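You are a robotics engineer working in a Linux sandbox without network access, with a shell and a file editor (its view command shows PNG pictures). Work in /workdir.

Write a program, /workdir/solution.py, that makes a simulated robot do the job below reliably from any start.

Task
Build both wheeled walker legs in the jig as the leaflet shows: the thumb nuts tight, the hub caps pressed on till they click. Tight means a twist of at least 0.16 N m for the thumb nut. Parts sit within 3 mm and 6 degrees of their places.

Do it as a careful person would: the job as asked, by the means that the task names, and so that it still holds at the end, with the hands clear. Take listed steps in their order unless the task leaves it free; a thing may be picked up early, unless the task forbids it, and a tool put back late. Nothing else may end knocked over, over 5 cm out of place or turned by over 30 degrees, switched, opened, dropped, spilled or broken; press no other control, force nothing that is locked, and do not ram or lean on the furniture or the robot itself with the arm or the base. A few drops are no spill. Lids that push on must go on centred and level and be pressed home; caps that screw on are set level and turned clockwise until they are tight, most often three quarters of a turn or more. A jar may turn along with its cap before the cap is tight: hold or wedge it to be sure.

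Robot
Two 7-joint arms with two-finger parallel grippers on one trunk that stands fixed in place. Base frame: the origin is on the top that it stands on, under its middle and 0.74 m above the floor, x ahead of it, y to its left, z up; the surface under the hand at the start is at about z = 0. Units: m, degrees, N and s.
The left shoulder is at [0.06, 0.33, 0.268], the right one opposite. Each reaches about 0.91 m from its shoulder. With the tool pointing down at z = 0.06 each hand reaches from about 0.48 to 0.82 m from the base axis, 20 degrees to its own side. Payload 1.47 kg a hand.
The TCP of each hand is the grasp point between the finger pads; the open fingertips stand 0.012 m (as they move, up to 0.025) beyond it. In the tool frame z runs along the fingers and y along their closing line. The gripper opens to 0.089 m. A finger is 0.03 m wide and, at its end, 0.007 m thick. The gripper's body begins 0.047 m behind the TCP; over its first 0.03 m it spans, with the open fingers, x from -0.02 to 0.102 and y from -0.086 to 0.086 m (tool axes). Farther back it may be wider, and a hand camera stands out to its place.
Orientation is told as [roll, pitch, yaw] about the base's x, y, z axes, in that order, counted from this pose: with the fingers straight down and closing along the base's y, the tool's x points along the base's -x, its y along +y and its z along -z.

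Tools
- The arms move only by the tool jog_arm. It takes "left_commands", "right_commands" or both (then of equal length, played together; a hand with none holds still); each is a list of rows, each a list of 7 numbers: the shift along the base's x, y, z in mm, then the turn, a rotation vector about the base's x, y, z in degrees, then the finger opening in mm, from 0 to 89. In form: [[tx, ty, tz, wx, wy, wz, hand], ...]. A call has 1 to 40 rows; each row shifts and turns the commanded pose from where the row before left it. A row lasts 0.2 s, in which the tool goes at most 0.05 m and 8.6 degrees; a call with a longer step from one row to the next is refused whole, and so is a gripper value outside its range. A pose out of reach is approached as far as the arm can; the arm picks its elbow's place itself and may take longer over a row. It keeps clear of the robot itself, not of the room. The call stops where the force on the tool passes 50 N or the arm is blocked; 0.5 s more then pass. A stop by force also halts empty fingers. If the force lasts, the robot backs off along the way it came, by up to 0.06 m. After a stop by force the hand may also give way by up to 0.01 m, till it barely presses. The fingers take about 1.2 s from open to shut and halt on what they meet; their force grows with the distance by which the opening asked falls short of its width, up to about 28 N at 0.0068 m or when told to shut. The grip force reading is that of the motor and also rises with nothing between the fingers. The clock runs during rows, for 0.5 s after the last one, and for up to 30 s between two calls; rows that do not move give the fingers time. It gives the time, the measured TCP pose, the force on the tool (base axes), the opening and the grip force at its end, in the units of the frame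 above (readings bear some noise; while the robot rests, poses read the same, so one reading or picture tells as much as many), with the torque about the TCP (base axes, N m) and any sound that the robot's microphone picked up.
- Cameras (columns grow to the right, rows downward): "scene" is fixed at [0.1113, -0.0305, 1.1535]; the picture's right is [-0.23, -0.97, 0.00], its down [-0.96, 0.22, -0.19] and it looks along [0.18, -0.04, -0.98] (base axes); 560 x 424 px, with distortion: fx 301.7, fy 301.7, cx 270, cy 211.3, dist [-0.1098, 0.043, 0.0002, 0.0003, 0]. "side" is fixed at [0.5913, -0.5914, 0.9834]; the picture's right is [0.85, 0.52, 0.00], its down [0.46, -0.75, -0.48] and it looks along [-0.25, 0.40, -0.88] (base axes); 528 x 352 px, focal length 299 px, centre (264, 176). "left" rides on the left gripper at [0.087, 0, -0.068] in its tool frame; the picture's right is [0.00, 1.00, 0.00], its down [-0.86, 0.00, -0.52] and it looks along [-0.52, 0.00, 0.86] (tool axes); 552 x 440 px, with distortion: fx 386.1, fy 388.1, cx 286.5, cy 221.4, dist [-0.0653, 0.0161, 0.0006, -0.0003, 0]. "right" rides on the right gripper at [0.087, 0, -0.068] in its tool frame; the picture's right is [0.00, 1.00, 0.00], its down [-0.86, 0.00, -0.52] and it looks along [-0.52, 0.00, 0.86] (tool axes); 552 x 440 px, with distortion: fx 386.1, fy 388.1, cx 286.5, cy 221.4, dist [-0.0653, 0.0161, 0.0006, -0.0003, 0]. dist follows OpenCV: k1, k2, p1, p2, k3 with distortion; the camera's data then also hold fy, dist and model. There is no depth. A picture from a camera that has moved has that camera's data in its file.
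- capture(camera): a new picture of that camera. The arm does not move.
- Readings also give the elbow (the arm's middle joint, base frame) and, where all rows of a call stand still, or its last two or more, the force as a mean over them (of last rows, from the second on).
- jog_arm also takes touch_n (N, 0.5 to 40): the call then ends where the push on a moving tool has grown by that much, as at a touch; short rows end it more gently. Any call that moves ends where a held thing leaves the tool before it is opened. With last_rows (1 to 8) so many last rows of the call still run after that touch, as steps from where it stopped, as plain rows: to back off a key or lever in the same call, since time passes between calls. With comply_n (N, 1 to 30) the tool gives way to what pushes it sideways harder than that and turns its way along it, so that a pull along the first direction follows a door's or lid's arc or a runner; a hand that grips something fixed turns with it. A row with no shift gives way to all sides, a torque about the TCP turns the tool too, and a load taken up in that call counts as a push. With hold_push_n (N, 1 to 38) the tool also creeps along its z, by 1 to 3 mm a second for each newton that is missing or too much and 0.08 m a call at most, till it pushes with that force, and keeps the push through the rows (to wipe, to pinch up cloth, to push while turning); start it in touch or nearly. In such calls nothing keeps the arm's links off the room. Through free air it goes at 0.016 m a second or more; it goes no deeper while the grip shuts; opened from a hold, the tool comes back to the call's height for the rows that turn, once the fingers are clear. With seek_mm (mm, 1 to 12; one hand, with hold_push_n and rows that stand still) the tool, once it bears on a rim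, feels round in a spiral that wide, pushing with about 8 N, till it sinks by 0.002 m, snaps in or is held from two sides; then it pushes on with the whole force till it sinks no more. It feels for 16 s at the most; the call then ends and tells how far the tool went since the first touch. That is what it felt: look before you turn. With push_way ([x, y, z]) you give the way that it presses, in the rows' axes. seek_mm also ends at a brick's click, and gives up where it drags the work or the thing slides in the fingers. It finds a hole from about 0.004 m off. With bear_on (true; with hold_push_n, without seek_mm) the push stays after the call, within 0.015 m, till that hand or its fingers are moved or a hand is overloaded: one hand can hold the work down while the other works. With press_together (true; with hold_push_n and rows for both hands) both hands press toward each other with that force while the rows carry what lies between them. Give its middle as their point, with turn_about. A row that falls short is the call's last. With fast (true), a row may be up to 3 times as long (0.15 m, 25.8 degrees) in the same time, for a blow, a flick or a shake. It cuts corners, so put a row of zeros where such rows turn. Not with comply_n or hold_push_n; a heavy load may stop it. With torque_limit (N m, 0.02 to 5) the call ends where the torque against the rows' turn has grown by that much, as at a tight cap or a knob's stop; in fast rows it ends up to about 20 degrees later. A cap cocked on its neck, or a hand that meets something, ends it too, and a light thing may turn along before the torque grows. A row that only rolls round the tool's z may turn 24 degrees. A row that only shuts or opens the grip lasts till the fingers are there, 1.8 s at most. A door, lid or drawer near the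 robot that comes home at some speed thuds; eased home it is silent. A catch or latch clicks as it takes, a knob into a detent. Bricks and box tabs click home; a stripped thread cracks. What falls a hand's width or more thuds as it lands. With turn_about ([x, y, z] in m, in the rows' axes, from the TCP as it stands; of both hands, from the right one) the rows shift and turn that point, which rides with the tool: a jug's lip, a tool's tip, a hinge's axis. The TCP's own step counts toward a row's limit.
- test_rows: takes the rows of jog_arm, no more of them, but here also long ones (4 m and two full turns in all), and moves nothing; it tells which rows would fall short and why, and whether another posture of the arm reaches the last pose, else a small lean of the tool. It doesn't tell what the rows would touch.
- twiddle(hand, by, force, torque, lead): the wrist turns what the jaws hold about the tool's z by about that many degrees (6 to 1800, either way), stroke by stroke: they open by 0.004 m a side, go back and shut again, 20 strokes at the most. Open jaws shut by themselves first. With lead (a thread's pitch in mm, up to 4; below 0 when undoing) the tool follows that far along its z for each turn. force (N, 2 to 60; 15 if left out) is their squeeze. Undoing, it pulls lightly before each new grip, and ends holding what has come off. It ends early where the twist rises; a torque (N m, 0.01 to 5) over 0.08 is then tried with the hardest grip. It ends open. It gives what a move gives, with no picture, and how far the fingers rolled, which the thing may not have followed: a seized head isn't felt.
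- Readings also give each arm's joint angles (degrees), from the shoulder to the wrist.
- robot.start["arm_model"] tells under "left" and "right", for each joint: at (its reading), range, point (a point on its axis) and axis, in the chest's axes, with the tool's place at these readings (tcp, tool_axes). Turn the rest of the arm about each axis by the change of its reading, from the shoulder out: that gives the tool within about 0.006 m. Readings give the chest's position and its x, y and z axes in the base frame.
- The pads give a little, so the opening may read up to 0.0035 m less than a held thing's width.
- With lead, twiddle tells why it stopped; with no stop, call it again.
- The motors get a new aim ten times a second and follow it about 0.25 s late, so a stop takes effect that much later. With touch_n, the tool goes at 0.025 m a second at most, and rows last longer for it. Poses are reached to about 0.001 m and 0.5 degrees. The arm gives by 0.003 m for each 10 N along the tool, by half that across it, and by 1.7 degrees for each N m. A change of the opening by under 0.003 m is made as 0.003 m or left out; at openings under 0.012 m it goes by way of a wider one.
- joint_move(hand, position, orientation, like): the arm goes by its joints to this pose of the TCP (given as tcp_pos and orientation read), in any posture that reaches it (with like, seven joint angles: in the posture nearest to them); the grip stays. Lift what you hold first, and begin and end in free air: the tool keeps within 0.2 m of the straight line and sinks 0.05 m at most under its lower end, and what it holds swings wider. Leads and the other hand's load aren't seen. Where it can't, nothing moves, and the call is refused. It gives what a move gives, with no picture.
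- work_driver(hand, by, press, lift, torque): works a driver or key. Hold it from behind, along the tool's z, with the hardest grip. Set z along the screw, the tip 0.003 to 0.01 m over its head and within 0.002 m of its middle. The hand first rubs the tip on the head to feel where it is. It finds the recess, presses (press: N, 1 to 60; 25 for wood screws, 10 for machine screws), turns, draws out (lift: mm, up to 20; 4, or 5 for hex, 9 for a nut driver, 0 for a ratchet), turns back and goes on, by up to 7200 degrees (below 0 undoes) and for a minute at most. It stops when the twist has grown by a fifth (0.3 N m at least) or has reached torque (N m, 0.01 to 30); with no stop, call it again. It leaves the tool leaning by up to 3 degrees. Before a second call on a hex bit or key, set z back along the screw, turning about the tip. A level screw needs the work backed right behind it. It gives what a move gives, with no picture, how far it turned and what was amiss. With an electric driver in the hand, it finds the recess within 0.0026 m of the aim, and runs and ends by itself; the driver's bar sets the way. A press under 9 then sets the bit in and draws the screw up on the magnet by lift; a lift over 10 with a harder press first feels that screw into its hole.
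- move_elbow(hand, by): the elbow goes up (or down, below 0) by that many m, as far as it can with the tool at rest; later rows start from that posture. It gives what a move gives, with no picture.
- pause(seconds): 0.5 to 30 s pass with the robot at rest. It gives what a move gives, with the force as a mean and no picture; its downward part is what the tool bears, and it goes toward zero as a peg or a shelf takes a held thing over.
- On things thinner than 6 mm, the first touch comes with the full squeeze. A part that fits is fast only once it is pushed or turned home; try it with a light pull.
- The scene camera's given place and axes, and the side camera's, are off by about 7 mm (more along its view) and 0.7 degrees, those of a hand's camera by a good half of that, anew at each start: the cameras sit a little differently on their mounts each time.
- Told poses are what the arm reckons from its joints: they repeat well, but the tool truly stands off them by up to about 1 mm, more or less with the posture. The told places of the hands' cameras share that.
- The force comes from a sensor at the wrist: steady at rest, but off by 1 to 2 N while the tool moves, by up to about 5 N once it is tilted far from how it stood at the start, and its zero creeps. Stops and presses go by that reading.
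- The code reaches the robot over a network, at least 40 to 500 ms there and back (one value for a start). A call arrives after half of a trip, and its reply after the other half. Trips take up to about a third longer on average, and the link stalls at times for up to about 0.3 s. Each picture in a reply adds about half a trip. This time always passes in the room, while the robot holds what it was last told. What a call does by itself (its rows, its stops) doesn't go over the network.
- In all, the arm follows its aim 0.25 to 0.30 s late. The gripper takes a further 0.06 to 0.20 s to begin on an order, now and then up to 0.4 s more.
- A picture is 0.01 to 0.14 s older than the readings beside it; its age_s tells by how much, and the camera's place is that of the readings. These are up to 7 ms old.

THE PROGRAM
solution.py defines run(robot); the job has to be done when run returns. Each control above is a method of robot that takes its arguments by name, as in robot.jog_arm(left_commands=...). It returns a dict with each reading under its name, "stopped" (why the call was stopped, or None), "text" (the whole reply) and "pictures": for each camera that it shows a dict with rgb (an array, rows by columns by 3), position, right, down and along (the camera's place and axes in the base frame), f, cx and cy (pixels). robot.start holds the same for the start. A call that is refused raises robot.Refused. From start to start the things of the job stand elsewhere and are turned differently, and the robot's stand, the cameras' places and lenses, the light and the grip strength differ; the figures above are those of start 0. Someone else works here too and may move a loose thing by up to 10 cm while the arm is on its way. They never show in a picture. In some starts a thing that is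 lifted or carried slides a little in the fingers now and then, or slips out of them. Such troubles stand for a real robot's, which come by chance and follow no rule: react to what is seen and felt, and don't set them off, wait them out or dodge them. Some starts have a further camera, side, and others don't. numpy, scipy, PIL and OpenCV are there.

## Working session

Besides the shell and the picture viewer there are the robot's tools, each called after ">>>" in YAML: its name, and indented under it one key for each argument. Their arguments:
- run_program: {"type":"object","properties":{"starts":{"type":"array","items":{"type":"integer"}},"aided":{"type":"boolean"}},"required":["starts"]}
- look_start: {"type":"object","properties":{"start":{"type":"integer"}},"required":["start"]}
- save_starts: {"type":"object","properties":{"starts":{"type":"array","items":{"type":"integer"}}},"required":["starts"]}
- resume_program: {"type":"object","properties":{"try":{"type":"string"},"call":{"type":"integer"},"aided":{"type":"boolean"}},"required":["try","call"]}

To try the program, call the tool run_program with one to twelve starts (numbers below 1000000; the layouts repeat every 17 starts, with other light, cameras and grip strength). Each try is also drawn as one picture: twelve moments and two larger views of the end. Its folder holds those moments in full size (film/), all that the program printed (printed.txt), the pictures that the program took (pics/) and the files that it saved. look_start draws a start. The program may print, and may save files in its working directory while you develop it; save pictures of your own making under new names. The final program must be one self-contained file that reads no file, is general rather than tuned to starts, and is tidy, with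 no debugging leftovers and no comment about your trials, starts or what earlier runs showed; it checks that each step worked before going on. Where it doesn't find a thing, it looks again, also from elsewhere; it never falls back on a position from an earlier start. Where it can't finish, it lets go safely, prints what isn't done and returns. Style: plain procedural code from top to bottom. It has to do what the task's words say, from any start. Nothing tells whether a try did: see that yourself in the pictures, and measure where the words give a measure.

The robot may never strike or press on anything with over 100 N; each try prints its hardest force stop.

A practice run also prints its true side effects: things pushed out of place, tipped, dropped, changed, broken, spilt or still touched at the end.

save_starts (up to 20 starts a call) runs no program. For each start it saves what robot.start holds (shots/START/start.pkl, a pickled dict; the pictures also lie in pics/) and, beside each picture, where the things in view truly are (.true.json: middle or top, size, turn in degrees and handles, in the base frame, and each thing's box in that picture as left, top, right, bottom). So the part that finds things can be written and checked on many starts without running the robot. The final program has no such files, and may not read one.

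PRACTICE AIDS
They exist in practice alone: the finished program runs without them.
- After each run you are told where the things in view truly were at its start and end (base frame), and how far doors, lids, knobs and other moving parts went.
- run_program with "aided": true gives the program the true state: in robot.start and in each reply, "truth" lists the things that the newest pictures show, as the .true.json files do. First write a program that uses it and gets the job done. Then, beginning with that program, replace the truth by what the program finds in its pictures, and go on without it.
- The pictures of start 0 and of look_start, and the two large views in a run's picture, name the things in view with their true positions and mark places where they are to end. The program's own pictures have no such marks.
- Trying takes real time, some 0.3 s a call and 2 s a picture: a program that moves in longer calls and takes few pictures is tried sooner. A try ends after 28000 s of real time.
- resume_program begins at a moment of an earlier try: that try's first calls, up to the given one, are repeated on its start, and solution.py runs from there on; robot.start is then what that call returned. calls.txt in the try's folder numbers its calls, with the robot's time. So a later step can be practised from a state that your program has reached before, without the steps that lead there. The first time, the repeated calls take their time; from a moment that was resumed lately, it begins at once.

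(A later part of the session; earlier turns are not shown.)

```bash
cd /workdir; cat src/e_job.py
```

```text
# ---------------------------------------------------------------- taking a part

SPARE = 0.013
STRADDLE = 0.013
TIGHT = 0.23
ROLLING = {"nut": 180, "bearing": 60}
TILTS = (20, 30, 40, 50)


def others(thing):
    return [other for other in world.things if other is not thing]


def roomy(poses, opening, things):
    """Those of the poses at which the hand is clear of the things, with a penalty where it is only just."""
    if not poses:
        return []
    balls = gripper_balls(opening)
    gaps = table_gap(np.array([balls[:, :3] @ R.T + p for p, R, _ in poses]), balls[:, 3], footprints(things))
    return [(p, R, penalty + 4 * max(1 - gap / 0.014, 0) ** 2) for (p, R, penalty), gap in zip(poses, gaps)
            if gap > 0.0005]


def grasp_poses(thing, tilts):
    """Tool poses to take a thing with: a leg across its tube with the camera away from the axle, others any way."""
    part = PARTS[thing.kind]
    if thing.kind == "leg":
        ways = [(on_thing(thing, (x, 0, 0)), thing.yaw + 180, tilt, 60 * abs(x + 0.01) + tilt / 10)
                for x in np.arange(-0.06, 0.045, 0.01) for tilt in tilts]
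    else:
        ways = [(thing.p, yaw, tilt, tilt / 10) for yaw in range(0, 360, 10) for tilt in tilts]
    poses = []
    for foot, yaw, tilt, penalty in ways:
        R = tool_axes(yaw, tilt)
        tips = foot + UP * (part.hold + 0.007 * np.sin(np.radians(tilt))) + R[:, 0] * 0.008 * (tilt > 0)
        poses.append((tips - R[:, 2] * tip_depth(part.width), R, penalty))
    return poses


def grip_on(thing, hand, p, R):
    """Where a thing lies in the tool frame when it is taken at a pose."""
    return SimpleNamespace(hand=hand, thing=thing, at=R.T @ (thing.p - p), axes=R.T @ spin(thing.yaw))


def plan_holding(grip, opening, poses, **options):
    """The best posture for one of the poses, as if the hand had this grip."""
    kept = world.opening, world.grip
    world.opening, world.grip = {**world.opening, grip.hand: opening}, grip
    plan = choose_posture(grip.hand, poses, top=HOVER, **options) if poses else None
    world.opening, world.grip = kept
    return plan


def plan_grasp(thing, among, hand, tilts=(0,)):
    """The best posture for a hand to take a thing from among others, with the fingers closer in where it is tight."""
    if apart(thing.p, SHOULDER[hand]) < 0.72:
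        for spare in (SPARE, 0.008, 0.0045):
            opening = PARTS[thing.kind].width + spare
            poses = roomy(grasp_poses(thing, tilts), opening, among)
            plan = poses and plan_holding(grip_on(thing, hand, *poses[len(poses) // 2][:2]), opening, poses)
            if plan:
                plan.thing, plan.opening, plan.cost = thing, opening, plan.cost + 400 * (SPARE - spare)
                return plan
    return None


def within_reach(thing, among, hands=HANDS):
    return any(plan_grasp(thing, among, hand) for hand in sorted(hands, key=lambda h: apart(thing.p, SHOULDER[h])))


def carrying(grip, foot, yaw):
    """The tool's pose with the held part standing upright at a place."""
    R = spin(yaw) @ grip.axes.T
    return foot - R @ grip.at, R


def foot_of(grip):
    return tcp(grip.hand) + axes_of(grip.hand) @ grip.at


def fit_held(view, grip):
    """The grip with the part where the picture shows it between the fingers.

    Only a leg is long enough to show in one picture how deep and how level it is held.
    """
    def placed(x):
        return grip.at + x[:3], turn([0, x[3], 0]) @ grip.axes

    def scene(x):
        at, axes = placed(x)
        return [(view, (corners @ axes.T + at) @ view.tool_R.T + view.tool_p, tint)
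                for corners, tint in LOOKS[grip.thing.kind]]

    spread = (0.004, 0.0005, 0.004, 0.05) if grip.thing.kind == "leg" else (0.004, 0.0005, 1e-6, 1e-6)
    x, seen, found = fit(scene, np.zeros(4), spread, (12, 6, 3, 2, 2))
    at, axes = placed(x)
    return SimpleNamespace(**{**vars(grip), "at": at, "axes": axes, "match": seen @ found / max(seen.sum(), 1e-6)})


def let_go(hand, kind):
    world.grip = None
    set_fingers(hand, PARTS[kind].width + SPARE)


def descend(hand, p, R, step, force):
    """Goes down to a pose and corrects the way on it; tells whether it got there without meeting anything."""
    for share in (0.4, 1.0):
        if glide(hand, at_height(p, tcp(hand)[2] + share * (p[2] - tcp(hand)[2])), R, step=step, touch_n=force):
            return False
    return True


def take(plan):
    """Goes to a thing, looks at it closely and lifts it; tells whether it did, or has to plan anew."""
    hand, R, kind, part = plan.hand, plan.R, plan.thing.kind, PARTS[plan.thing.kind]
    grip, expected = grip_on(plan.thing, hand, plan.p, R), new_thing(kind, plan.thing.p, plan.thing.yaw)
    set_fingers(hand, 0.089)
    if not travel(plan):
        log("no way")
        return False
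    high = look(hand)
    notice(high)
    thing = grip.thing = min(loose(kind), key=lambda other: apart(other.p, expected.p), default=None)
    if thing is None or apart(thing.p, expected.p) > 0.006 or abs(wrap(thing.yaw - expected.yaw)) > 4:
        log("moved", thing and vars(thing))
        return False
    p, R = carrying(grip, thing.p, thing.yaw)
    world.opening[hand] = plan.opening
    if not roomy([(p, R, 0)], plan.opening - 0.002, others(thing)) or glide(hand, p + UP * (part.height + 0.010), R):
        log("no room")
        return False
    low = look(hand)
    near = refine([low], thing, reaches=(14, 8, 4, 2.5, 2))
    both = refine([high, low], near, rise_spread=0.0005)
    log(kind, hand, "high", mm(thing.p), round(thing.yaw, 2), "low", mm(near.p - thing.p), f"m{near.match:.2f} s{near.seen:.2f}", "both", mm(both.p - thing.p), f"m{both.match:.2f}", true_of(thing))
    if near.match < 0.5 or apart(near.p, thing.p) > 0.003:
        return False
    p, R = carrying(grip, both.p, both.yaw)
    if not descend(hand, p, R, 0.003, 4):
        log("blocked", mm(tcp(hand) - p))
        return False
    set_fingers(hand, part.width - 0.008)
    if not holds(hand, kind):
        log("bad width", width_of(hand))
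        let_go(hand, kind)
        return False
    view = look(hand)
    grip.at = view.tool_R.T @ (both.p - view.tool_p) * [1, 0, 1]
    grip.first = fit_held(view, grip)
    log("gripped", width_of(hand), world.now[hand + "_finger_force"], "at", mm(grip.at), "seen", mm(grip.first.at - grip.at), round(grip.first.match, 2))
    grip.at[0] += (grip.first.at[0] - grip.at[0]) * 0.5
    world.things.remove(thing)
    world.grip = grip
    rises = [0.002, 0.004, 0.006, 0.010]
    rest = max(HOVER - tcp(hand)[2] - sum(rises), 0.001)
    jog(hand, [(UP * step, STILL) for step in rises + [rest / 6] * 6])
    return True


def has_slid(view, grip):
    """Whether the held part is no longer where it was when it was gripped."""
    now = fit_held(view, grip)
    log("   held", mm(now.at - grip.first.at), round(now.match, 2))
    return now.match < 0.6 * grip.first.match or np.linalg.norm(now.at - grip.first.at) > 0.001


def plan_carry(grip, places, among, **options):
    """The best posture to set the held part down in, at one of the places (foot, yaw, penalty)."""
    opening = PARTS[grip.thing.kind].width + SPARE
    poses = roomy([(*carrying(grip, foot, yaw), penalty) for foot, yaw, penalty in places], opening, among)
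    plan = plan_holding(grip, opening, poses, **options)
    if plan:
        plan.foot, plan.yaw = plan.p + plan.R @ grip.at, np.degrees(np.arctan2(*(plan.R @ grip.axes)[1::-1, 0]))
    return plan


def plan_fitting(grip, pocket, seat):
    """The best posture to bring the held part to its seat in."""
    kind = grip.thing.kind
    if kind == "leg":
        return plan_carry(grip, [(on_thing(world.jig, (0, pocket, seat)), world.jig.yaw, 0)], others(grip.thing))
    beside = [other for other in others(grip.thing) if other not in world.stacks[pocket][1:]]
    for backing, penalty in ((0.062, 0), (0.028, 6)):
        places = [(at_height(axle_of(pocket), seat), yaw, penalty) for yaw in range(0, 360, 10)]
        plan = plan_carry(grip, places, beside, rolling=ROLLING.get(kind, 0), backing=backing)
        if plan:
            return plan
    return None


# ---------------------------------------------------------------- making room

def axle_of(pocket):
    stack = world.stacks[pocket]
    return on_thing(stack[0], (AXLE_X, 0, 0)) if stack else on_thing(world.jig, (AXLE_X, pocket, 0))


def wheels_to_come():
    return [new_thing("wheel", at_height(axle_of(pocket), dict(STEPS)["wheel"])) for pocket in world.stacks]


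def free_round(thing, among):
    """The gap between a thing and other things as seen from above; none if it is not well on the table."""
    balls = part_balls(thing.kind)
    centres = on_thing(thing, balls[:, :3]) * [1, 1, 0]
    return table_gap(centres[None], balls[:, 3], footprints(among))[0] * on_table(centres, 0.055).all()


def put_aside(grip, hands=HANDS):
    """Sets the held part down on a free place of the table from which one of these hands can take it from above."""
    hand, kind = grip.hand, grip.thing.kind
    grid = np.dstack([*np.mgrid[-0.3:0.31:0.03, -0.51:0.52:0.03], np.zeros((21, 35))]).reshape(-1, 3) + world.jig.p
    grid = grid[on_table(grid, 0.055) & (grid[:, 0] > 0.16)]
    for _ in range(10):
        among, places = world.things + wheels_to_come(), []
        for p in grid:
            penalty = 4 * apart(p, tcp(hand)) + 16 * sum((apart(p, SHOULDER[h]) - 0.45) ** 2 for h in {hand, *hands})
            for yaws in np.arange(0, 360, 20).reshape(18 if kind == "leg" else 1, -1):
                gap = free_round(new_thing(kind, p, yaws[0]), among)
                places += [(p, yaw, penalty + 4 * max(1 - gap / 0.07, 0)) for yaw in yaws if gap > 0.02]
        plan = plan_carry(grip, sorted(places, key=lambda place: place[2])[:450], among)
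        if plan is None:
            break
        thing = new_thing(kind, at_height(plan.foot, 0), plan.yaw)
        grid = grid[np.linalg.norm(grid - thing.p, axis=1) > 0.05]
        if not within_reach(thing, among, hands) or not travel(plan):
            continue
        notice(look(hand), but=kind)
        if free_round(thing, world.things) < 0.015:
            continue
        if lower(hand, plan.p[2] + 0.02, 0.005, 4):
            lower(hand, plan.p[2] - 0.012, 0.001, 3)
        log("put aside", kind, mm(thing.p), "foot", mm(foot_of(grip)))
        if foot_of(grip)[2] < 0.03:
            let_go(hand, kind)
            world.things.append(thing)
            return rise(hand)
    raise Stuck(f"there is no free place to set a {kind} down")


def shaded(thing, wheel):
    """Whether a thing could no longer be taken once a wheel hangs on its axle."""
    if apart(thing.p, wheel.p) > 0.2:
        return False
    among = [other for other in others(thing) if other.built or other.kind != "wheel"]
    return (apart(thing.p, wheel.p) < PARTS["wheel"].radius + PARTS[thing.kind].radius + 0.005
            or not within_reach(thing, among + [wheel]))


# ---------------------------------------------------------------- putting a part in its place

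def press(hand, p, R, least, most):
    """Pushes straight down until the tool is at a pose and pushes with least, or it clicks, or the push reaches most.

    The loaded arm gives way sideways, which each step takes out. It ends unloaded and tells how far above the pose.
    """
    zero, aim, twisted, sank = force_on(hand), tcp(hand), STILL, 0.0
    world.heard = ""
    for _ in range(32):
        here, push = tcp(hand), force_on(hand) - zero
        above = here[2] - p[2]
        log("   press", mm(here - p), np.round(push, 1), np.round(twist_to(hand, R), 1), width_of(hand))
        if push[2] > most or above < -0.004 or (above < 0.0008 and push[2] >= least) or "click" in world.heard:
            break
        shift, twist = 0.8 * (p - here + 0.00015 * push), 0.6 * twist_to(hand, R)
        shift[2] = -0.002 - min(0.0001 * max(push[2], 0) + min(sank, max(above, 0)), 0.0003 * (most - push[2]))
        if move_by(hand, shift, twist, 0.002):
            return above
        aim, twisted, sank = aim + shift, twisted + twist, max(here[2] - tcp(hand)[2], 0)
    if push[2] > 3:
        move_by(hand, here - aim, -twisted, 0.003)
    return above


def roll_room(hand, way, most, p):
    """How far the tool can roll at a place close by, clockwise for way 1 and anticlockwise for way -1."""
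    path = list(solve_joints(hand, p, axes_of(hand), joints_of(hand))[0])
    for angle in range(10, most + 1, 10):
        q, found = solve_joints(hand, p, spin(-way * angle) @ axes_of(hand), path[-1], 6)
        if not found[0]:
            break
        path.append(q[0])
    gap, slack = arm_gap(hand, path, [joints_of(OTHER[hand])]), slack_of(np.array(path), 6)
    free = (gap > min(gap[0] - 0.001, 0.008)) & (slack > min(slack[0] - 1, 10))
    return 10 * (int(np.cumprod(free).sum()) - 1)


def wring_down(hand, p):
    """Works a tight part down its axle to a height by twisting it to and fro under a light push."""
    for _ in range(12):
        here = tcp(hand)
        if here[2] < p[2]:
            break
        ahead, back = (min(roll_room(hand, way, 50, at_height(here, p[2])), 45) for way in (1, -1))
        swings = (rolls(-ahead - back) + rolls(ahead + back)) * (1 if here[2] < p[2] + 0.010 else 2)
        jog(hand, [((p - here) * [0.5, 0.5, 0], STILL)] + rolls(ahead) + swings + rolls(-ahead), hold_push_n=9)
        log("   wrung", mm(tcp(hand) - p), force_on(hand), world.now[hand + "_wrist_torque"], width_of(hand))
        if here[2] - tcp(hand)[2] < 0.001:
            break


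def press_home(hand, thing, R):
    """Presses a part down its axle with the fingertips, one on each side of it; tells how far above its seat it ends."""
    part = PARTS[thing.kind]
    glide(hand, tcp(hand) + UP * (part.height - part.hold + 0.008), R)
    set_fingers(hand, STRADDLE)
    p = thing.p + UP * (part.height + tip_depth(STRADDLE))
    glide(hand, at_height(p, tcp(hand)[2] - 0.003), R, step=0.003)
    lower(hand, p[2] - 0.004, 0.002, 3)
    return press(hand, p, R, 42 if thing.kind == "cap" else 12, 42)


def in_place(hand, thing):
    """Lifts the hand off a part and sees whether that sits where it should."""
    glide(hand, at_height(tcp(hand), AXLE_TOP + 0.055))
    world.opening[hand] = 0.089
    glide(hand, at_height(tcp(hand), HOVER))
    seen = refine([look(hand)], thing, LOOKS[thing.kind][:None if thing.kind == "leg" else 1])
    log(thing.kind, "in place?", mm(seen.p - thing.p), round(seen.yaw - thing.yaw, 2), f"m{seen.match:.2f} s{seen.seen:.2f}", true_of(thing))
    good = seen.match > 0.5 and apart(seen.p, thing.p) < 0.003 and abs(seen.yaw - thing.yaw) < 2
    if good and thing.kind == "leg":
        thing.p, thing.yaw = seen.p, seen.yaw
    return good


def lay_leg(grip, pocket, seat):
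    """Lays the held leg between the blocks of a pocket; tells whether it lies there."""
    hand, leg = grip.hand, grip.thing
    foot = on_thing(world.jig, (0, pocket, seat))
    for _ in range(3):
        glide(hand, *carrying(grip, foot + UP * 0.05, world.jig.yaw))
        now = fit_held(look(hand), grip)
        log("   held", mm(now.at - grip.at), round(now.match, 2), np.round(Rotation.from_matrix(now.axes @ grip.axes.T).as_rotvec(degrees=True), 2))
        if now.match < 0.6:
            break
        grip.at, grip.axes = now.at * [1, 0, 1], now.axes
        for over in (0.028, 0.018):
            glide(hand, *carrying(grip, foot + UP * over, world.jig.yaw), step=0.008)
        lower(hand, tcp(hand)[2] - 0.021, 0.001, 4)
        log("leg down", mm(foot_of(grip) - foot), force_on(hand), world.now[hand + "_wrist_torque"])
        if foot_of(grip)[2] < seat + 0.0025:
            let_go(hand, "leg")
            leg.p, leg.yaw = foot, world.jig.yaw
            return in_place(hand, leg)
    return put_aside(grip)


def find_axle(views, pocket):
    """The foot of the leg under an axle, from what shows of the axle and of the last part on it."""
    leg, top = world.stacks[pocket][0], world.stacks[pocket][-1]
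    lift = UP * (top.p[2] - leg.p[2])
    shapes = [(corners + lift, tint) for corners, tint in LOOKS[top.kind][:1] if top is not leg]
    if top.kind == "nut":
        shapes += [(corners + lift, tint) for corners, tint in LOOKS["nut"][1:]]
    else:
        shapes += [(lathe((0.004, lift[2] + PARTS[top.kind].height), (0.004, AXLE_TOP - 0.0015), (0.0029, AXLE_TOP)), None),
                   (circle(0.0029, AXLE_TOP), None)]
    return refine(views, new_thing("axle", axle_of(pocket)), shapes, reaches=(6, 3, 2, 2), rise_spread=0.0005)


def over_axle(grip, pocket, seat):
    """Brings the held part just over an axle's tip and gives the tool's pose with it seated, or None if it slid."""
    hand, kind = grip.hand, grip.thing.kind
    top = axle_of(pocket) + UP * AXLE_TOP
    p, R = carrying(grip, top + UP * 0.022, grip.yaw)
    views = []
    for back in (grip.backing, 0.0)[:1 if kind in ("wheel", "cap") else 2]:
        glide(hand, p - R[:, 0] * back, R)
        views.append(look(hand))
    if has_slid(views[-1], grip):
        return None
    axle = find_axle(views, pocket)
    log("axle", mm(R.T @ (axle.p - axle_of(pocket))), f"m{axle.match:.2f} s{axle.seen:.2f}", mm(axle.p))
    if axle.match < 0.35 or apart(axle.p, top) > 0.005:
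        raise Stuck("an axle is not where it should be")
    for over in (0.016, 0.009, 0.005):
        p, R = carrying(grip, at_height(axle.p, top[2] + over), grip.yaw)
        glide(hand, p, R, step=0.015 if over > 0.01 else 0.004)
    log("   approach", mm(tcp(hand) - p), np.round(twist_to(hand, R), 2))
    return carrying(grip, at_height(axle.p, seat), grip.yaw)


def regrip(hand, p, most):
    """Opens the fingers from the nut, rolls back and takes it again, upright at p."""
    shut, upright = world.opening[hand], np.degrees(np.cross(axes_of(hand)[:, 2], -UP))
    jog(hand, [(STILL, STILL, PARTS["nut"].width + 0.009)] + [((p - tcp(hand)) / 3, upright / 3)] * 3
        + rolls(-roll_room(hand, -1, most, p)) + [(STILL, STILL, shut)])


def screw_down(hand, p):
    """Turns the nut in the fingers down its thread stroke by stroke, gripping anew at p; gives the twist it took."""
    world.grip, zero, twist = None, world.now[hand + "_wrist_torque"][2], 0.0
    for _ in range(24):
        ahead = roll_room(hand, 1, 320, p)
        snug = jog(hand, [(-UP * 0.0015, STILL)] + rolls(ahead), torque_limit=0.1)
        log("   stroke", ahead, bool(snug), mm(tcp(hand) - p), force_on(hand), world.now[hand + "_wrist_torque"], width_of(hand), joints_of(hand))
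        look(hand); log("   ", world.now[hand + "_wrist_torque"], true_of(new_thing("nut", p)))
        regrip(hand, p, 110 if snug else 320)
        if not holds(hand, "nut"):
            break
        for k in range(roll_room(hand, 1, 110, p) // 5 if snug else 0):
            jog(hand, [(STILL, -UP * 2.5)] * 2)
            twist = world.now[hand + "_wrist_torque"][2] - zero
            log("   tighten", f"twist {twist:.2f}", mm(tcp(hand) - p), force_on(hand), world.now[hand + "_wrist_torque"], width_of(hand), world.now[hand + "_orientation"])
            if abs(twist) > TIGHT:
                look(hand); log("   ", world.now[hand + "_wrist_torque"], true_of(new_thing("nut", p)))
                return abs(twist)
            if k > 2 and abs(twist) < 0.04:
                break
    return abs(twist)


def thread(grip, pocket, seat):
    """Puts the held part on an axle and brings it home; tells whether it is there."""
    hand, thing, kind, stack = grip.hand, grip.thing, grip.thing.kind, world.stacks[pocket]
    tip = axle_of(pocket)[2] + AXLE_TOP
    for _ in range(4):
        seated = over_axle(grip, pocket, seat)
        if seated is None:
            return put_aside(grip)
        p, R = seated
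        lower(hand, p[2] + tip - 0.010 - seat, 0.001, 3)
        log("entered", mm(foot_of(grip) - at_height(p + R @ grip.at, 0)), force_on(hand))
        if foot_of(grip)[2] < tip - {"spacer": 0.004, "bearing": 0.0007, "wheel": 0.008, "nut": 0.0007, "cap": 0.008}[kind]:
            break
        glide(hand, at_height(tcp(hand), tcp(hand)[2] + 0.022))
    else:
        return put_aside(grip)
    thing.p = at_height(p + R @ grip.at, seat)
    if kind == "nut":
        twist = screw_down(hand, at_height(thing.p, p[2] + 0.001))
        let_go(hand, kind)
        return in_place(hand, thing) and twist > 0.17
    if kind == "bearing":
        under = stack[-1].p[2] + PARTS[stack[-1].kind].height - PARTS[kind].hold
        wring_down(hand, p + UP * (max(under - seat, 0) + 0.002))
    else:
        if tcp(hand)[2] > p[2] + 0.012:
            glide(hand, p + UP * 0.008, R, step=0.004, touch_n=5)
        lower(hand, p[2] - 0.002, 0.001, 4)
    above = tcp(hand)[2] - p[2]
    log("let go", mm(tcp(hand) - p), force_on(hand))
    let_go(hand, kind)
    if kind in ("bearing", "cap") or above > 0.0012:
        above = press_home(hand, thing, R)
        log("pressed", mm(above), "click" in world.heard)
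    return in_place(hand, thing) and abs(above) < (0.0045 if kind == "cap" else 0.003)


# ---------------------------------------------------------------- the job

def cheapest(plans):
    return min(filter(None, plans), key=lambda plan: plan.cost, default=None)


def next_plan(kind, seat, pocket):
    """Which thing to take next for a step; if it is only to be put aside, also the hands that are to fit it later."""
    if not loose(kind):
        survey([kind], [], near=world.lost_at.get(kind))
    if not loose(kind):
        raise Stuck(f"a {kind} cannot be found")
    if kind == "wheel":
        wheel = wheels_to_come()[list(world.stacks).index(pocket)]
        for thing in world.things:
            if not thing.built and thing.kind not in ("board", "wheel") and shaded(thing, wheel):
                for tilts in ((0,), TILTS):
                    plan = cheapest(plan_grasp(thing, others(thing), hand, tilts) for hand in HANDS)
                    if plan:
                        return plan, HANDS
    sample = loose(kind)[0]
    pose = min(grasp_poses(sample, (0,)), key=lambda pose: pose[2])[:2]
    fitting = {hand: plan_fitting(grip_on(sample, hand, *pose), pocket, seat) for hand in HANDS}
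    able = [hand for hand in HANDS if fitting[hand]]
    if not able:
        raise Stuck(f"neither hand can bring a {kind} to its place")
    for tilts in ((0,), TILTS):
        plans = list(filter(None, (plan_grasp(thing, others(thing), hand, tilts)
                                   for thing in loose(kind) for hand in HANDS)))
        for plan in plans:
            plan.cost += 8 * apart(plan.thing.p, axle_of(pocket)) + (fitting[plan.hand].cost if plan.hand in able else 40)
        if plans:
            plan = cheapest(plans)
            return plan, able if tilts == TILTS or plan.hand not in able else None
    raise Stuck(f"no {kind} is within reach")


def bring(grip, pocket, seat):
    """Carries the held part to the jig and fits it; tells whether it is in its place."""
    for _ in range(3):
        plan = plan_fitting(grip, pocket, seat)
        if plan and travel(plan, ROLLING.get(grip.thing.kind, 0)):
            grip.yaw, grip.backing = plan.yaw, plan.backing
            return (lay_leg if grip.thing.kind == "leg" else thread)(grip, pocket, seat)
    return put_aside(grip)


def build_step(kind, seat, pocket):
    """Fits one part, and tries again where it was moved, slipped or did not go home."""
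    world.barred = {hand: [] for hand in HANDS}
    for _ in range(12):
        plan, takers = next_plan(kind, seat, pocket)
        hand = plan.hand
        try:
            if take(plan):
                grip = world.grip
                if takers:
                    put_aside(grip, takers)
                elif bring(grip, pocket, seat) or (missing(kind) > 0 and not log("NOT IN PLACE")):
                    grip.thing.built = True
                    world.stacks[pocket].append(grip.thing)
                    world.things.append(grip.thing)
                    return
        except Dropped:
            world.lost_at[plan.thing.kind] = at_height(tcp(hand), 0)
            log("DROPPED", mm(tcp(hand)))
            let_go(hand, plan.thing.kind)
            rise(hand)
            set_fingers(hand, 0.089)
            view = look(hand)
            notice(view)
            survey([plan.thing.kind], [view], near=world.lost_at[plan.thing.kind], rounds=4)
        rise(hand)
    raise Stuck(f"a {kind} could not be fitted")


def get_ready(robot):
    world.robot, world.now, world.heard, world.grip = robot, robot.start, "", None
    world.rng, world.things, world.lost_at = np.random.default_rng(0), [], {}
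    world.stacks, world.barred = {POCKET_Y: [], -POCKET_Y: []}, {hand: [] for hand in HANDS}
    world.opening, world.mount = dict.fromkeys(HANDS, 0.089), dict.fromkeys(HANDS, np.zeros(6))
    first = {camera: make_view(picture, camera) for camera, picture in robot.start["pictures"].items()}
    world.jig = find_jig(list(first.values()))
    world.leaflet = new_thing("leaflet", on_thing(world.jig, (0.17, 0, 0)))
    world.leaflet.half_width = 0.30
    views = calibrate("left") + calibrate("right")
    views = [mounted(first[hand], world.mount[hand]) for hand in HANDS] + views
    find_leaflet()
    for view in views:
        notice(view)
    survey(list(PARTS), views)
```

```bash
cd /workdir; cat src/z_dev.py src/x_test.py dev/offline.py dev/ed.py dev/fake.py dev/show.py dev/names.py; ls runs; ls runs/013_start108 | head -30
```

```text
# ================================================================ development hooks
import pickle, time, os
np.set_printoptions(precision=4, suppress=True, linewidth=200)
NAME = {'walker leg': 'leg', 'spacer': 'spacer', 'ball bearing': 'bearing', 'walker wheel': 'wheel', 'thumb nut': 'nut',
        'hub cap': 'cap', 'left parts board': 'board', 'right parts board': 'board'}
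DEV = SimpleNamespace(n=0, calls=0, truth=[], t0=time.time())


def log(*a):
    print(f"[{DEV.calls} t{world.now.get('clock', 0):.0f} r{time.time() - DEV.t0:.0f}]", *a, flush=True)


def mm(v):
    return np.round(np.asarray(v, float) * 1000, 2).tolist()


_call = call
def call(name, **arguments):
    DEV.calls += 1
    try:
        return _call(name, **arguments)
    finally:
        r = world.now
        extra = {k: v for k, v in r.items() if not k.startswith(('left_', 'right_', 'chest', 'head', 'stop')) and 'joints allow' not in k and k not in ('text', 'clock', 'pictures', 'truth')}
        if any(word in r['text'].lower() for word in ('click', 'crack', 'thud', 'sound', 'heard')):
            log('    SOUND', [line for line in r['text'].splitlines() if any(word in line.lower() for word in ('click', 'crack', 'thud', 'sound', 'heard'))])
        if (r['stopped'] and 'changed by as much' not in r['stopped']) or extra:
            log('   ', name, 'stopped:', (r['stopped'] or '')[:90], extra)


def look(hand):
    call("pause", seconds=0.5)
    DEV.calls += 1
    r = world.robot.capture(camera=hand)
    DEV.truth = r.get('truth', [])
    v = make_view(r["pictures"][hand], hand)
    v.n = DEV.calls
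    d = dict(vars(v)); d['rgb'] = r["pictures"][hand]['rgb']; d['clear'] = np.packbits(v.clear > 0); d['truth'] = DEV.truth
    d['now'] = {k: x for k, x in world.now.items() if k not in ('pictures', 'arm_model')}
    if SAVE_VIEWS:
        pickle.dump(d, open(f'view_{DEV.calls:04d}.pkl', 'wb'))
    return v


def true_of(thing):
    c = [t for t in DEV.truth if NAME.get(t['name']) == thing.kind]
    if not c:
        return None
    t = min(c, key=lambda t: apart(t['centre'], thing.p) + 0.2 * abs(t['foot_top_z'][0] - thing.p[2]))
    return f"true {t['centre'][:2]} z{t['foot_top_z']} tilt {t['tilt']} yaw {t['yaw']}"


def plain(x):
    if isinstance(x, SimpleNamespace):
        return ('ns', type(x).__name__, {k: plain(v) for k, v in vars(x).items()})
    if isinstance(x, list):
        return [plain(v) for v in x]
    if isinstance(x, dict):
        return {k: plain(v) for k, v in x.items()}
    return x


def unplain(x):
    if isinstance(x, tuple) and x and isinstance(x[0], str) and x[0] == 'ns':
        return (Thing if x[1] == 'Thing' else SimpleNamespace)(**{k: unplain(v) for k, v in x[2].items()})
    if isinstance(x, list):
        return [unplain(v) for v in x]
    if isinstance(x, dict):
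        return {k: unplain(v) for k, v in x.items()}
    return x


def checkpoint(tag):
    log('CHECKPOINT', tag)
    state = {k: plain(v) for k, v in vars(world).items() if k not in ('robot', 'now', 'heard', 'grip')}
    pickle.dump((DEV.calls, state), open(f'state_{tag}.pkl', 'wb'))


def restore(robot, path):
    DEV.calls, state = pickle.load(open(path, 'rb'))
    vars(world).update({k: unplain(v) for k, v in state.items()})
    world.robot, world.now, world.heard, world.grip = robot, robot.start, '', None
    world.lost_at = getattr(world, 'lost_at', {})
    world.barred = {h: [] for h in HANDS}
    for pocket, stack in world.stacks.items():
        stack[:] = [min((t for t in world.things if t.kind == s.kind and t.built), key=lambda t: np.linalg.norm(t.p - s.p)) for s in stack]


SAVE_VIEWS = True
RESUME, FIRST, LAST = None, 0, 14

def run(robot):
    import traceback
    print('wall start', time.strftime('%H:%M:%S'))
    try:
        if RESUME:
            restore(robot, RESUME)
        else:
            get_ready(robot)
            log('mounts', {h: (mm(m[:3]), np.degrees(m[3:])) for h, m in world.mount.items()}, 'jig', mm(world.jig.p), world.jig.yaw, 'leaflet', vars(world.leaflet), {k: missing(k) for k in PARTS})
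            checkpoint('0')
        todo = [(kind, seat, pocket) for kind, seat in STEPS for pocket in (POCKET_Y, -POCKET_Y)]
        for k in range(FIRST, LAST):
            log('=====', k, todo[k])
            build_step(*todo[k])
            checkpoint(str(k + 1))
        log('ALL DONE')
    except Stuck as why:
        log('STUCK', why)
    except Exception:
        log('CRASH', traceback.format_exc())
    print('wall end', time.strftime('%H:%M:%S'), 'cpu', time.process_time())
import pickle, sys, json, time, numpy as np, cv2
np.set_printoptions(precision=3,suppress=True,linewidth=200)
def load(*extra):
    g={'log':lambda *a:None,'mm':lambda v:np.round(np.asarray(v,float)*1000,2).tolist(),'true_of':lambda t:None}
    src=''.join(open('/workdir/src/'+f).read() for f in ('a_head.py','b_arm.py','c_vision.py')+extra)
    exec(compile(src,'sol','exec'),g); return g
def start(s): return pickle.load(open(f'/workdir/shots/{s}/start.pkl','rb'))
def truth(s): return json.load(open(f'/workdir/shots/{s}/pics/000_scene.true.json'))['things']
def init(g,now,jig=(0.39,-0.06)):
    w=g['world']; w.now=now; w.rng=np.random.default_rng(0); w.heard=''
    w.opening={h:0.089 for h in g['HANDS']}; w.grip=None; w.lost_at={}; w.barred={'left':[],'right':[]}; w.stacks={0.072:[],-0.072:[]}; w.mount={h:np.zeros(6) for h in g['HANDS']}
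    w.jig=g['new_thing']('jig',[*jig,0]); w.leaflet=g['new_thing']('leaflet',[jig[0]+0.17,jig[1],0]); w.leaflet.half_width=0.30; w.things=[]
    return w

JIGS={0:(.389,-.16),1:(.389,-.06),2:(.389,-.11),3:(.339,-.01),4:(.339,-.11),5:(.339,-.01),6:(.339,-.11),7:(.389,-.06),8:(.389,-.06),9:(.339,-.01),10:(.239,.09),11:(.339,-.01),12:(.389,-.16),13:(.339,-.06),14:(.389,-.06),15:(.389,-.16),16:(.389,-.06)}
NAME={'walker leg':'leg','spacer':'spacer','ball bearing':'bearing','walker wheel':'wheel','thumb nut':'nut','hub cap':'cap','left parts board':'board','right parts board':'board'}
def alltruth(s):
    import glob
    T={}
    for f in glob.glob(f'/workdir/shots/{s}/pics/*.true.json'):
        for t in json.load(open(f))['things']: T[(t['name'],tuple(t['centre']))]=t
    return list(T.values())
def setup(g,s):
    w=init(g,start(s),JIGS[s%17]); T=alltruth(s)
    L=[t for t in T if 'leaflet' in t['name']][0]
    w.leaflet=g['new_thing']('leaflet',[L['centre'][0]-0.0965,L['centre'][1],0],L['yaw']+90); w.leaflet.half_width=0.22
    w.things=[g['new_thing'](NAME[t['name']],[*t['centre'][:2],t['foot_top_z'][0]],t['yaw']+(90 if 'leg' in t['name'] else 0)) for t in T if t['name'] in NAME]
    if s%17==0 and sum(t.kind=='bearing' for t in w.things)<4:
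        b=[t for t in w.things if t.kind=='board' and t.p[1]>0][0]; w.things.append(g['new_thing']('bearing',max((g['on_thing'](b,(k*0.058,0,0.02)) for k in (-1,1)),key=lambda p:p[1])))
    if sum(t.kind=='board' for t in w.things)<2:
        b=[t for t in w.things if t.kind=='board'][0]; P=[t.p for t in w.things if t.kind in('bearing','spacer') and g['apart'](t.p,b.p)>0.1]
        d=P[0]-P[1]; w.things.append(g['new_thing']('board',np.mean(P,0)*[1,1,0],np.degrees(np.arctan2(d[1],d[0]))))
    return w

def getview(g,path,mount=None):
    from types import SimpleNamespace
    d=pickle.load(open(path,'rb')); d['raw']=d['rgb']
    d['rgb']=cv2.GaussianBlur(np.asarray(d['rgb'],np.float32),(0,0),0.6)
    d['clear']=np.unpackbits(d['clear'])[:d['rgb'].shape[0]*d['rgb'].shape[1]].reshape(d['rgb'].shape[:2]).astype(np.float32)
    v=SimpleNamespace(**d)
    return g['mounted'](v,mount[v.camera]) if mount else v
def getstate(g,path):
    from types import SimpleNamespace
    def un(x):
        if isinstance(x,tuple) and x and isinstance(x[0],str) and x[0]=='ns': return (g['Thing'] if x[1]=='Thing' else SimpleNamespace)(**{k:un(v) for k,v in x[2].items()})
        if isinstance(x,list): return [un(v) for v in x]
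        if isinstance(x,dict): return {k:un(v) for k,v in x.items()}
        return x
    n,st=pickle.load(open(path,'rb')); vars(g['world']).update({k:un(v) for k,v in st.items()}); return g['world']
def draw(g,v,shapes,scale=1,crop=None,gamma=0.8,mask=True,dots=True):
    im=np.ascontiguousarray(v.raw[:,:,::-1]).copy(); im=(255*(im/255.)**gamma).astype(np.uint8)
    if mask: im[v.clear<0.5,0]=np.minimum(im[v.clear<0.5,0].astype(int)+60,255)
    x0,y0=0,0
    if crop is not None:
        c,r=crop; x0,y0=int(c[0]-r),int(c[1]-r); im=cv2.copyMakeBorder(im,300,300,300,300,0)[y0+300:y0+300+2*r,x0+300:x0+300+2*r]
    im=cv2.resize(im,None,fx=scale,fy=scale,interpolation=cv2.INTER_CUBIC)
    for corners in shapes:
        wts,_=g['outline'](v,corners); uv=(g['project'](v,wts@corners)-[x0,y0]+0.5)*scale-0.5
        for p in uv:
            if np.abs(p).max()<5000: cv2.circle(im,(int(round(p[0]*8)),int(round(p[1]*8))),8,(0,255,0),-1,cv2.LINE_AA,3)
    cv2.putText(im,str(v.n),(3,14),0,0.5,(0,255,255),1)
    return im
def sheet(ims,cols,out='/workdir/pics/m0.png'):
    H=max(i.shape[0] for i in ims);W=max(i.shape[1] for i in ims)
    ims=[cv2.copyMakeBorder(i,0,H-i.shape[0],0,W-i.shape[1],0) for i in ims]
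    while len(ims)%cols: ims.append(ims[0]*0)
    cv2.imwrite(out,np.vstack([np.hstack(ims[k:k+cols]) for k in range(0,len(ims),cols)]))
def sub(f,a,b,n=1):
    f='/workdir/src/'+f; s=open(f).read(); assert s.count(a)==n,(f,a,s.count(a)); open(f,'w').write(s.replace(a,b))
def cut(f,a,b,new):
    """replace from start of a up to (not including) b"""
    f='/workdir/src/'+f; s=open(f).read(); i=s.index(a); j=s.index(b,i+1) if b else len(s); open(f,'w').write(s[:i]+new+s[j:])
"""Kinematic stand-in for the robot, with true vision: checks planning and code paths."""
import sys, os
os.environ['OMP_NUM_THREADS']='1'; os.environ['OPENBLAS_NUM_THREADS']='1'
from offline import *
from types import SimpleNamespace
from scipy.spatial.transform import Rotation
import traceback
def simulate(s, verbose=False, seed=0):
    g=load('d_find.py','e_job.py'); w=setup(g,s); w.rng=np.random.default_rng(seed)
    H=g['HANDS']; st=start(s)
    S=SimpleNamespace(q={h:np.array(st[h+'_joint angles'],float) for h in H},width={h:0.089 for h in H},clock=0.,calls=0,turned=0.,torque=0.,notes=[],mingap=1,step='')
    def note(*a):
        S.notes.append(' '.join(map(str,(S.step,)+a)))
        if verbose: print(S.notes[-1])
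    def pose(h):
        o,a=g['link_frames'](h,S.q[h]); return o[0,7],a[0,7]
    def reading(stopped=None):
        r={'stopped':stopped,'text':'','clock':S.clock}
        for h in H:
            p,R=pose(h)
            r.update({h+'_tcp_pos':p,h+'_orientation':Rotation.from_matrix(R@g['DOWN']).as_euler('xyz',degrees=True),h+'_joint angles':S.q[h].copy(),h+'_gripper_width':S.width[h],h+'_wrist_force':[0,0,0],h+'_wrist_torque':[0,0,S.torque],h+'_finger_force':0})
        return r
    def check(h,what):
        gap=g['arm_gap'](h,S.q[h],[S.q[g['OTHER'][h]]],aloft=what=='joint')[0]
        if gap<0.004 and gap<S.mingap-0.001: note('gap',h,what,round(gap,4))
        S.mingap=min(S.mingap,gap)
    class Robot:
        class Refused(Exception): pass
        def pause(self,seconds): S.clock+=seconds; return reading()
        def joint_move(self,hand,position,orientation,like):
            S.clock+=1+np.abs(S.q[hand]-like).max()/60; S.q[hand]=np.array(like); check(hand,'joint'); return reading()
        def jog_arm(self,left_commands=None,right_commands=None,**o):
            h='left' if left_commands else 'right'; rows=np.array(left_commands or right_commands); assert len(rows)<=40, len(rows)
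            p,R=pose(h); S.clock+=0.8
            for row in rows:
                roll=np.linalg.norm(row[:3])<1e-9 and np.linalg.norm(np.cross(row[3:6],R[:,2]))<0.5
                assert np.linalg.norm(row[:3])<=50 and np.linalg.norm(row[3:6])<=(24 if roll else 8.6), row
                p=p+row[:3]/1000; R=g['turn'](np.radians(row[3:6]))@R; S.clock+=0.2
                if 'hold_push_n' in o: p=p-[0,0,0.0003]
                q=S.q[h]
                for back in (0.75,0.5,0.25,0) if abs(row[5])>8 else (0,):
                    q,ok=g['solve_joints'](h,p,g['turn'](-back*np.radians(row[3:6]))@R,q,12)
                if not ok[0] or np.abs(q[0]-S.q[h]).max()>40: note('unreachable',h,p,S.q[h]); return reading('blocked')
                S.q[h]=q[0]; check(h,'jog')
                S.width[h]=row[6]/1000
                if S.kind and abs(S.width[h]-(g['PARTS'][S.kind].width-0.008))<1e-6: S.width[h]=g['PARTS'][S.kind].width
                if S.kind=='nut' and abs(S.width[h]-0.026)<1e-6 and w.grip is None and row[5]<0:
                    S.turned-=row[5]; S.torque=max(0,(S.turned-2800)*0.006)
                    if S.torque>o.get('torque_limit',9): return reading('torque')
                elif S.width[h]>0.03: S.torque=0
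            return reading()
    w.robot=Robot(); S.kind=None; w.now=reading()
    g['log']=lambda *a: note(*a) if a and a[0] in ('no way','no room','put aside','blocked','moved') else None
    g['look']=lambda hand: (g['call']('pause',seconds=0.5),SimpleNamespace(tool_p=pose(hand)[0],tool_R=pose(hand)[1]))[1]
    g['notice']=lambda view,but=None: None
    def refine(views,thing,*a,**k):
        t=g['new_thing'](thing.kind,thing.p,thing.yaw); t.match=t.seen=1; return t
    g['refine']=refine
    g['fit_held']=lambda view,grip: SimpleNamespace(**{**vars(grip),'match':1,'at':grip.at.copy()})
    def press(hand,p,R,least,most): g['glide'](hand,p,R); w.heard='click'; return 0.
    g['press']=press
    take0=g['take']; sd0=g['screw_down']
    def sd(hand,p):
        t=S.clock; rr=g['roll_room'](hand,1,320,p)+g['roll_room'](hand,-1,320,p); r=sd0(hand,p); note('screw',hand,'room',rr,'time',round(S.clock-t),'twist',round(r,2)); return r
    g['screw_down']=sd
    def take(plan):
        S.kind=plan.thing.kind; S.turned=0
        tilt=round(np.degrees(np.arccos(min(1,-plan.R[2,2]))))
        S.flips=getattr(S,'flips',0)+int(plan.joints[5]<0)
        if verbose or tilt or plan.cost>16 or plan.opening<g['PARTS'][S.kind].width+0.012: note('take',plan.hand,S.kind,plan.thing.p,'tilt',tilt,'cost',round(plan.cost,1),'opening',plan.opening)
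        return take0(plan)
    g['take']=take
    def watch(name):
        f=g[name]
        def h(*a,**k):
            r=f(*a,**k)
            if not r: note(name,'failed',a[0] if isinstance(a[0],str) else a[0].hand, (a[0].joints.round(),a[0].p) if name=='travel' else '')
            return r
        g[name]=h
    for n in ('travel','make_room','find_way'): watch(n)
    pa0=g['put_aside']
    def pa(*a,**k):
        S.aside=getattr(S,'aside',0)+1
        if S.aside>3: raise g['Stuck']('too many')
        return pa0(*a,**k)
    g['put_aside']=pa
    t0=time.process_time()
    try:
        if os.environ.get('LEAF'):
            g['DEV']=SimpleNamespace(truth=[]); L=w.leaflet; w.leaflet=g['new_thing']('leaflet',g['on_thing'](w.jig,(0.17,0,0))); w.leaflet.half_width=0.3
            g['find_leaflet'](); note('leaflet look',[np.round(pose(h)[0]-w.jig.p,2) for h in H],S.clock); w.leaflet=L
        for kind,seat in g['STEPS']:
            for pocket in (0.072,-0.072):
                S.step=f'{kind}{pocket:+.2f}'; g['build_step'](kind,seat,pocket)
        end='done'
    except g['Stuck'] as e: end=f'STUCK {S.step} {e}'
    except Exception: end=traceback.format_exc()
    return f'--- {s} seed {seed}: {end} clock {S.clock:.0f} cpu {time.process_time()-t0:.0f} mingap {S.mingap:.3f} flips {S.flips}\n'+'\n'.join('   '+n[:170] for n in S.notes)
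if __name__=='__main__':
    import multiprocessing as mp
    seed=int(os.environ.get('SEED',0))
    starts=[int(a) for a in sys.argv[1:]] or range(17)
    from functools import partial
    with mp.Pool(2) as P:
        for r in P.imap(partial(simulate,seed=seed),starts): print(r,flush=True)
from offline import *
# usage: show.py run cols scale crop(cx,cy,r or -) numbers...
g=load('d_find.py','e_job.py')
import glob
run=glob.glob(f'/workdir/runs/{sys.argv[1]}*')[0]; cols=int(sys.argv[2]); sc=float(sys.argv[3])
crop=None if sys.argv[4]=='-' else list(map(int,sys.argv[4].split(',')))
ims=[]
for n in sys.argv[5:]:
    v=getview(g,f'{run}/view_{int(n):04d}.pkl')
    ims.append(draw(g,v,[],sc,None if crop is None else (crop[:2],crop[2]),mask=False))
sheet(ims,cols)
import sys, ast, builtins, symtable
src=open(sys.argv[1]).read(); top=symtable.symtable(src,'s','exec')
defined={s.get_name() for s in top.get_symbols() if s.is_assigned() or s.is_imported() or s.is_namespace()}|set(dir(builtins))
used=set()
def walk(t):
    for s in t.get_symbols():
        if s.is_global() and s.is_referenced():
            used.add(s.get_name())
            if s.get_name() not in defined: print('undefined',s.get_name(),'in',t.get_name())
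        if t.get_type()=='function' and s.is_local() and not s.is_referenced() and not s.get_name().startswith(('_','.')) and not any(s.get_name() in [x.get_name() for x in c.get_symbols()] for c in t.get_children()): print('unused local',s.get_name(),'in',t.get_name())
    for c in t.get_children(): walk(c)
walk(top)
print('unused globals',[s.get_name() for s in top.get_symbols() if s.get_name() not in used and not s.is_referenced()])
print('long lines',[i+1 for i,l in enumerate(src.splitlines()) if len(l)>120][:40])
002_start0
003_start0
004_start2
005_start1
006_start1
007_start1
008_start1
009_start1
010_start1
011_start1
012_start0
012_start10
012_start13
012_start5
013_start102
013_start103
013_start104
013_start105
013_start107
013_start108
013_start109
013_start111
013_start112
013_start113
013_start115
013_start116
014_start108
calls.txt
film
film.png
pics
printed.txt
solution.py
state_0.pkl
state_1.pkl
view_0004.pkl
view_0009.pkl
view_0013.pkl
view_0017.pkl
view_0022.pkl
view_0027.pkl
view_0033.pkl
view_0037.pkl
view_0041.pkl
view_0045.pkl
view_0050.pkl
view_0055.pkl
view_0060.pkl
view_0063.pkl
view_0066.pkl
view_0069.pkl
view_0072.pkl
view_0075.pkl
view_0079.pkl
view_0082.pkl
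view_0085.pkl
view_0088.pkl
```

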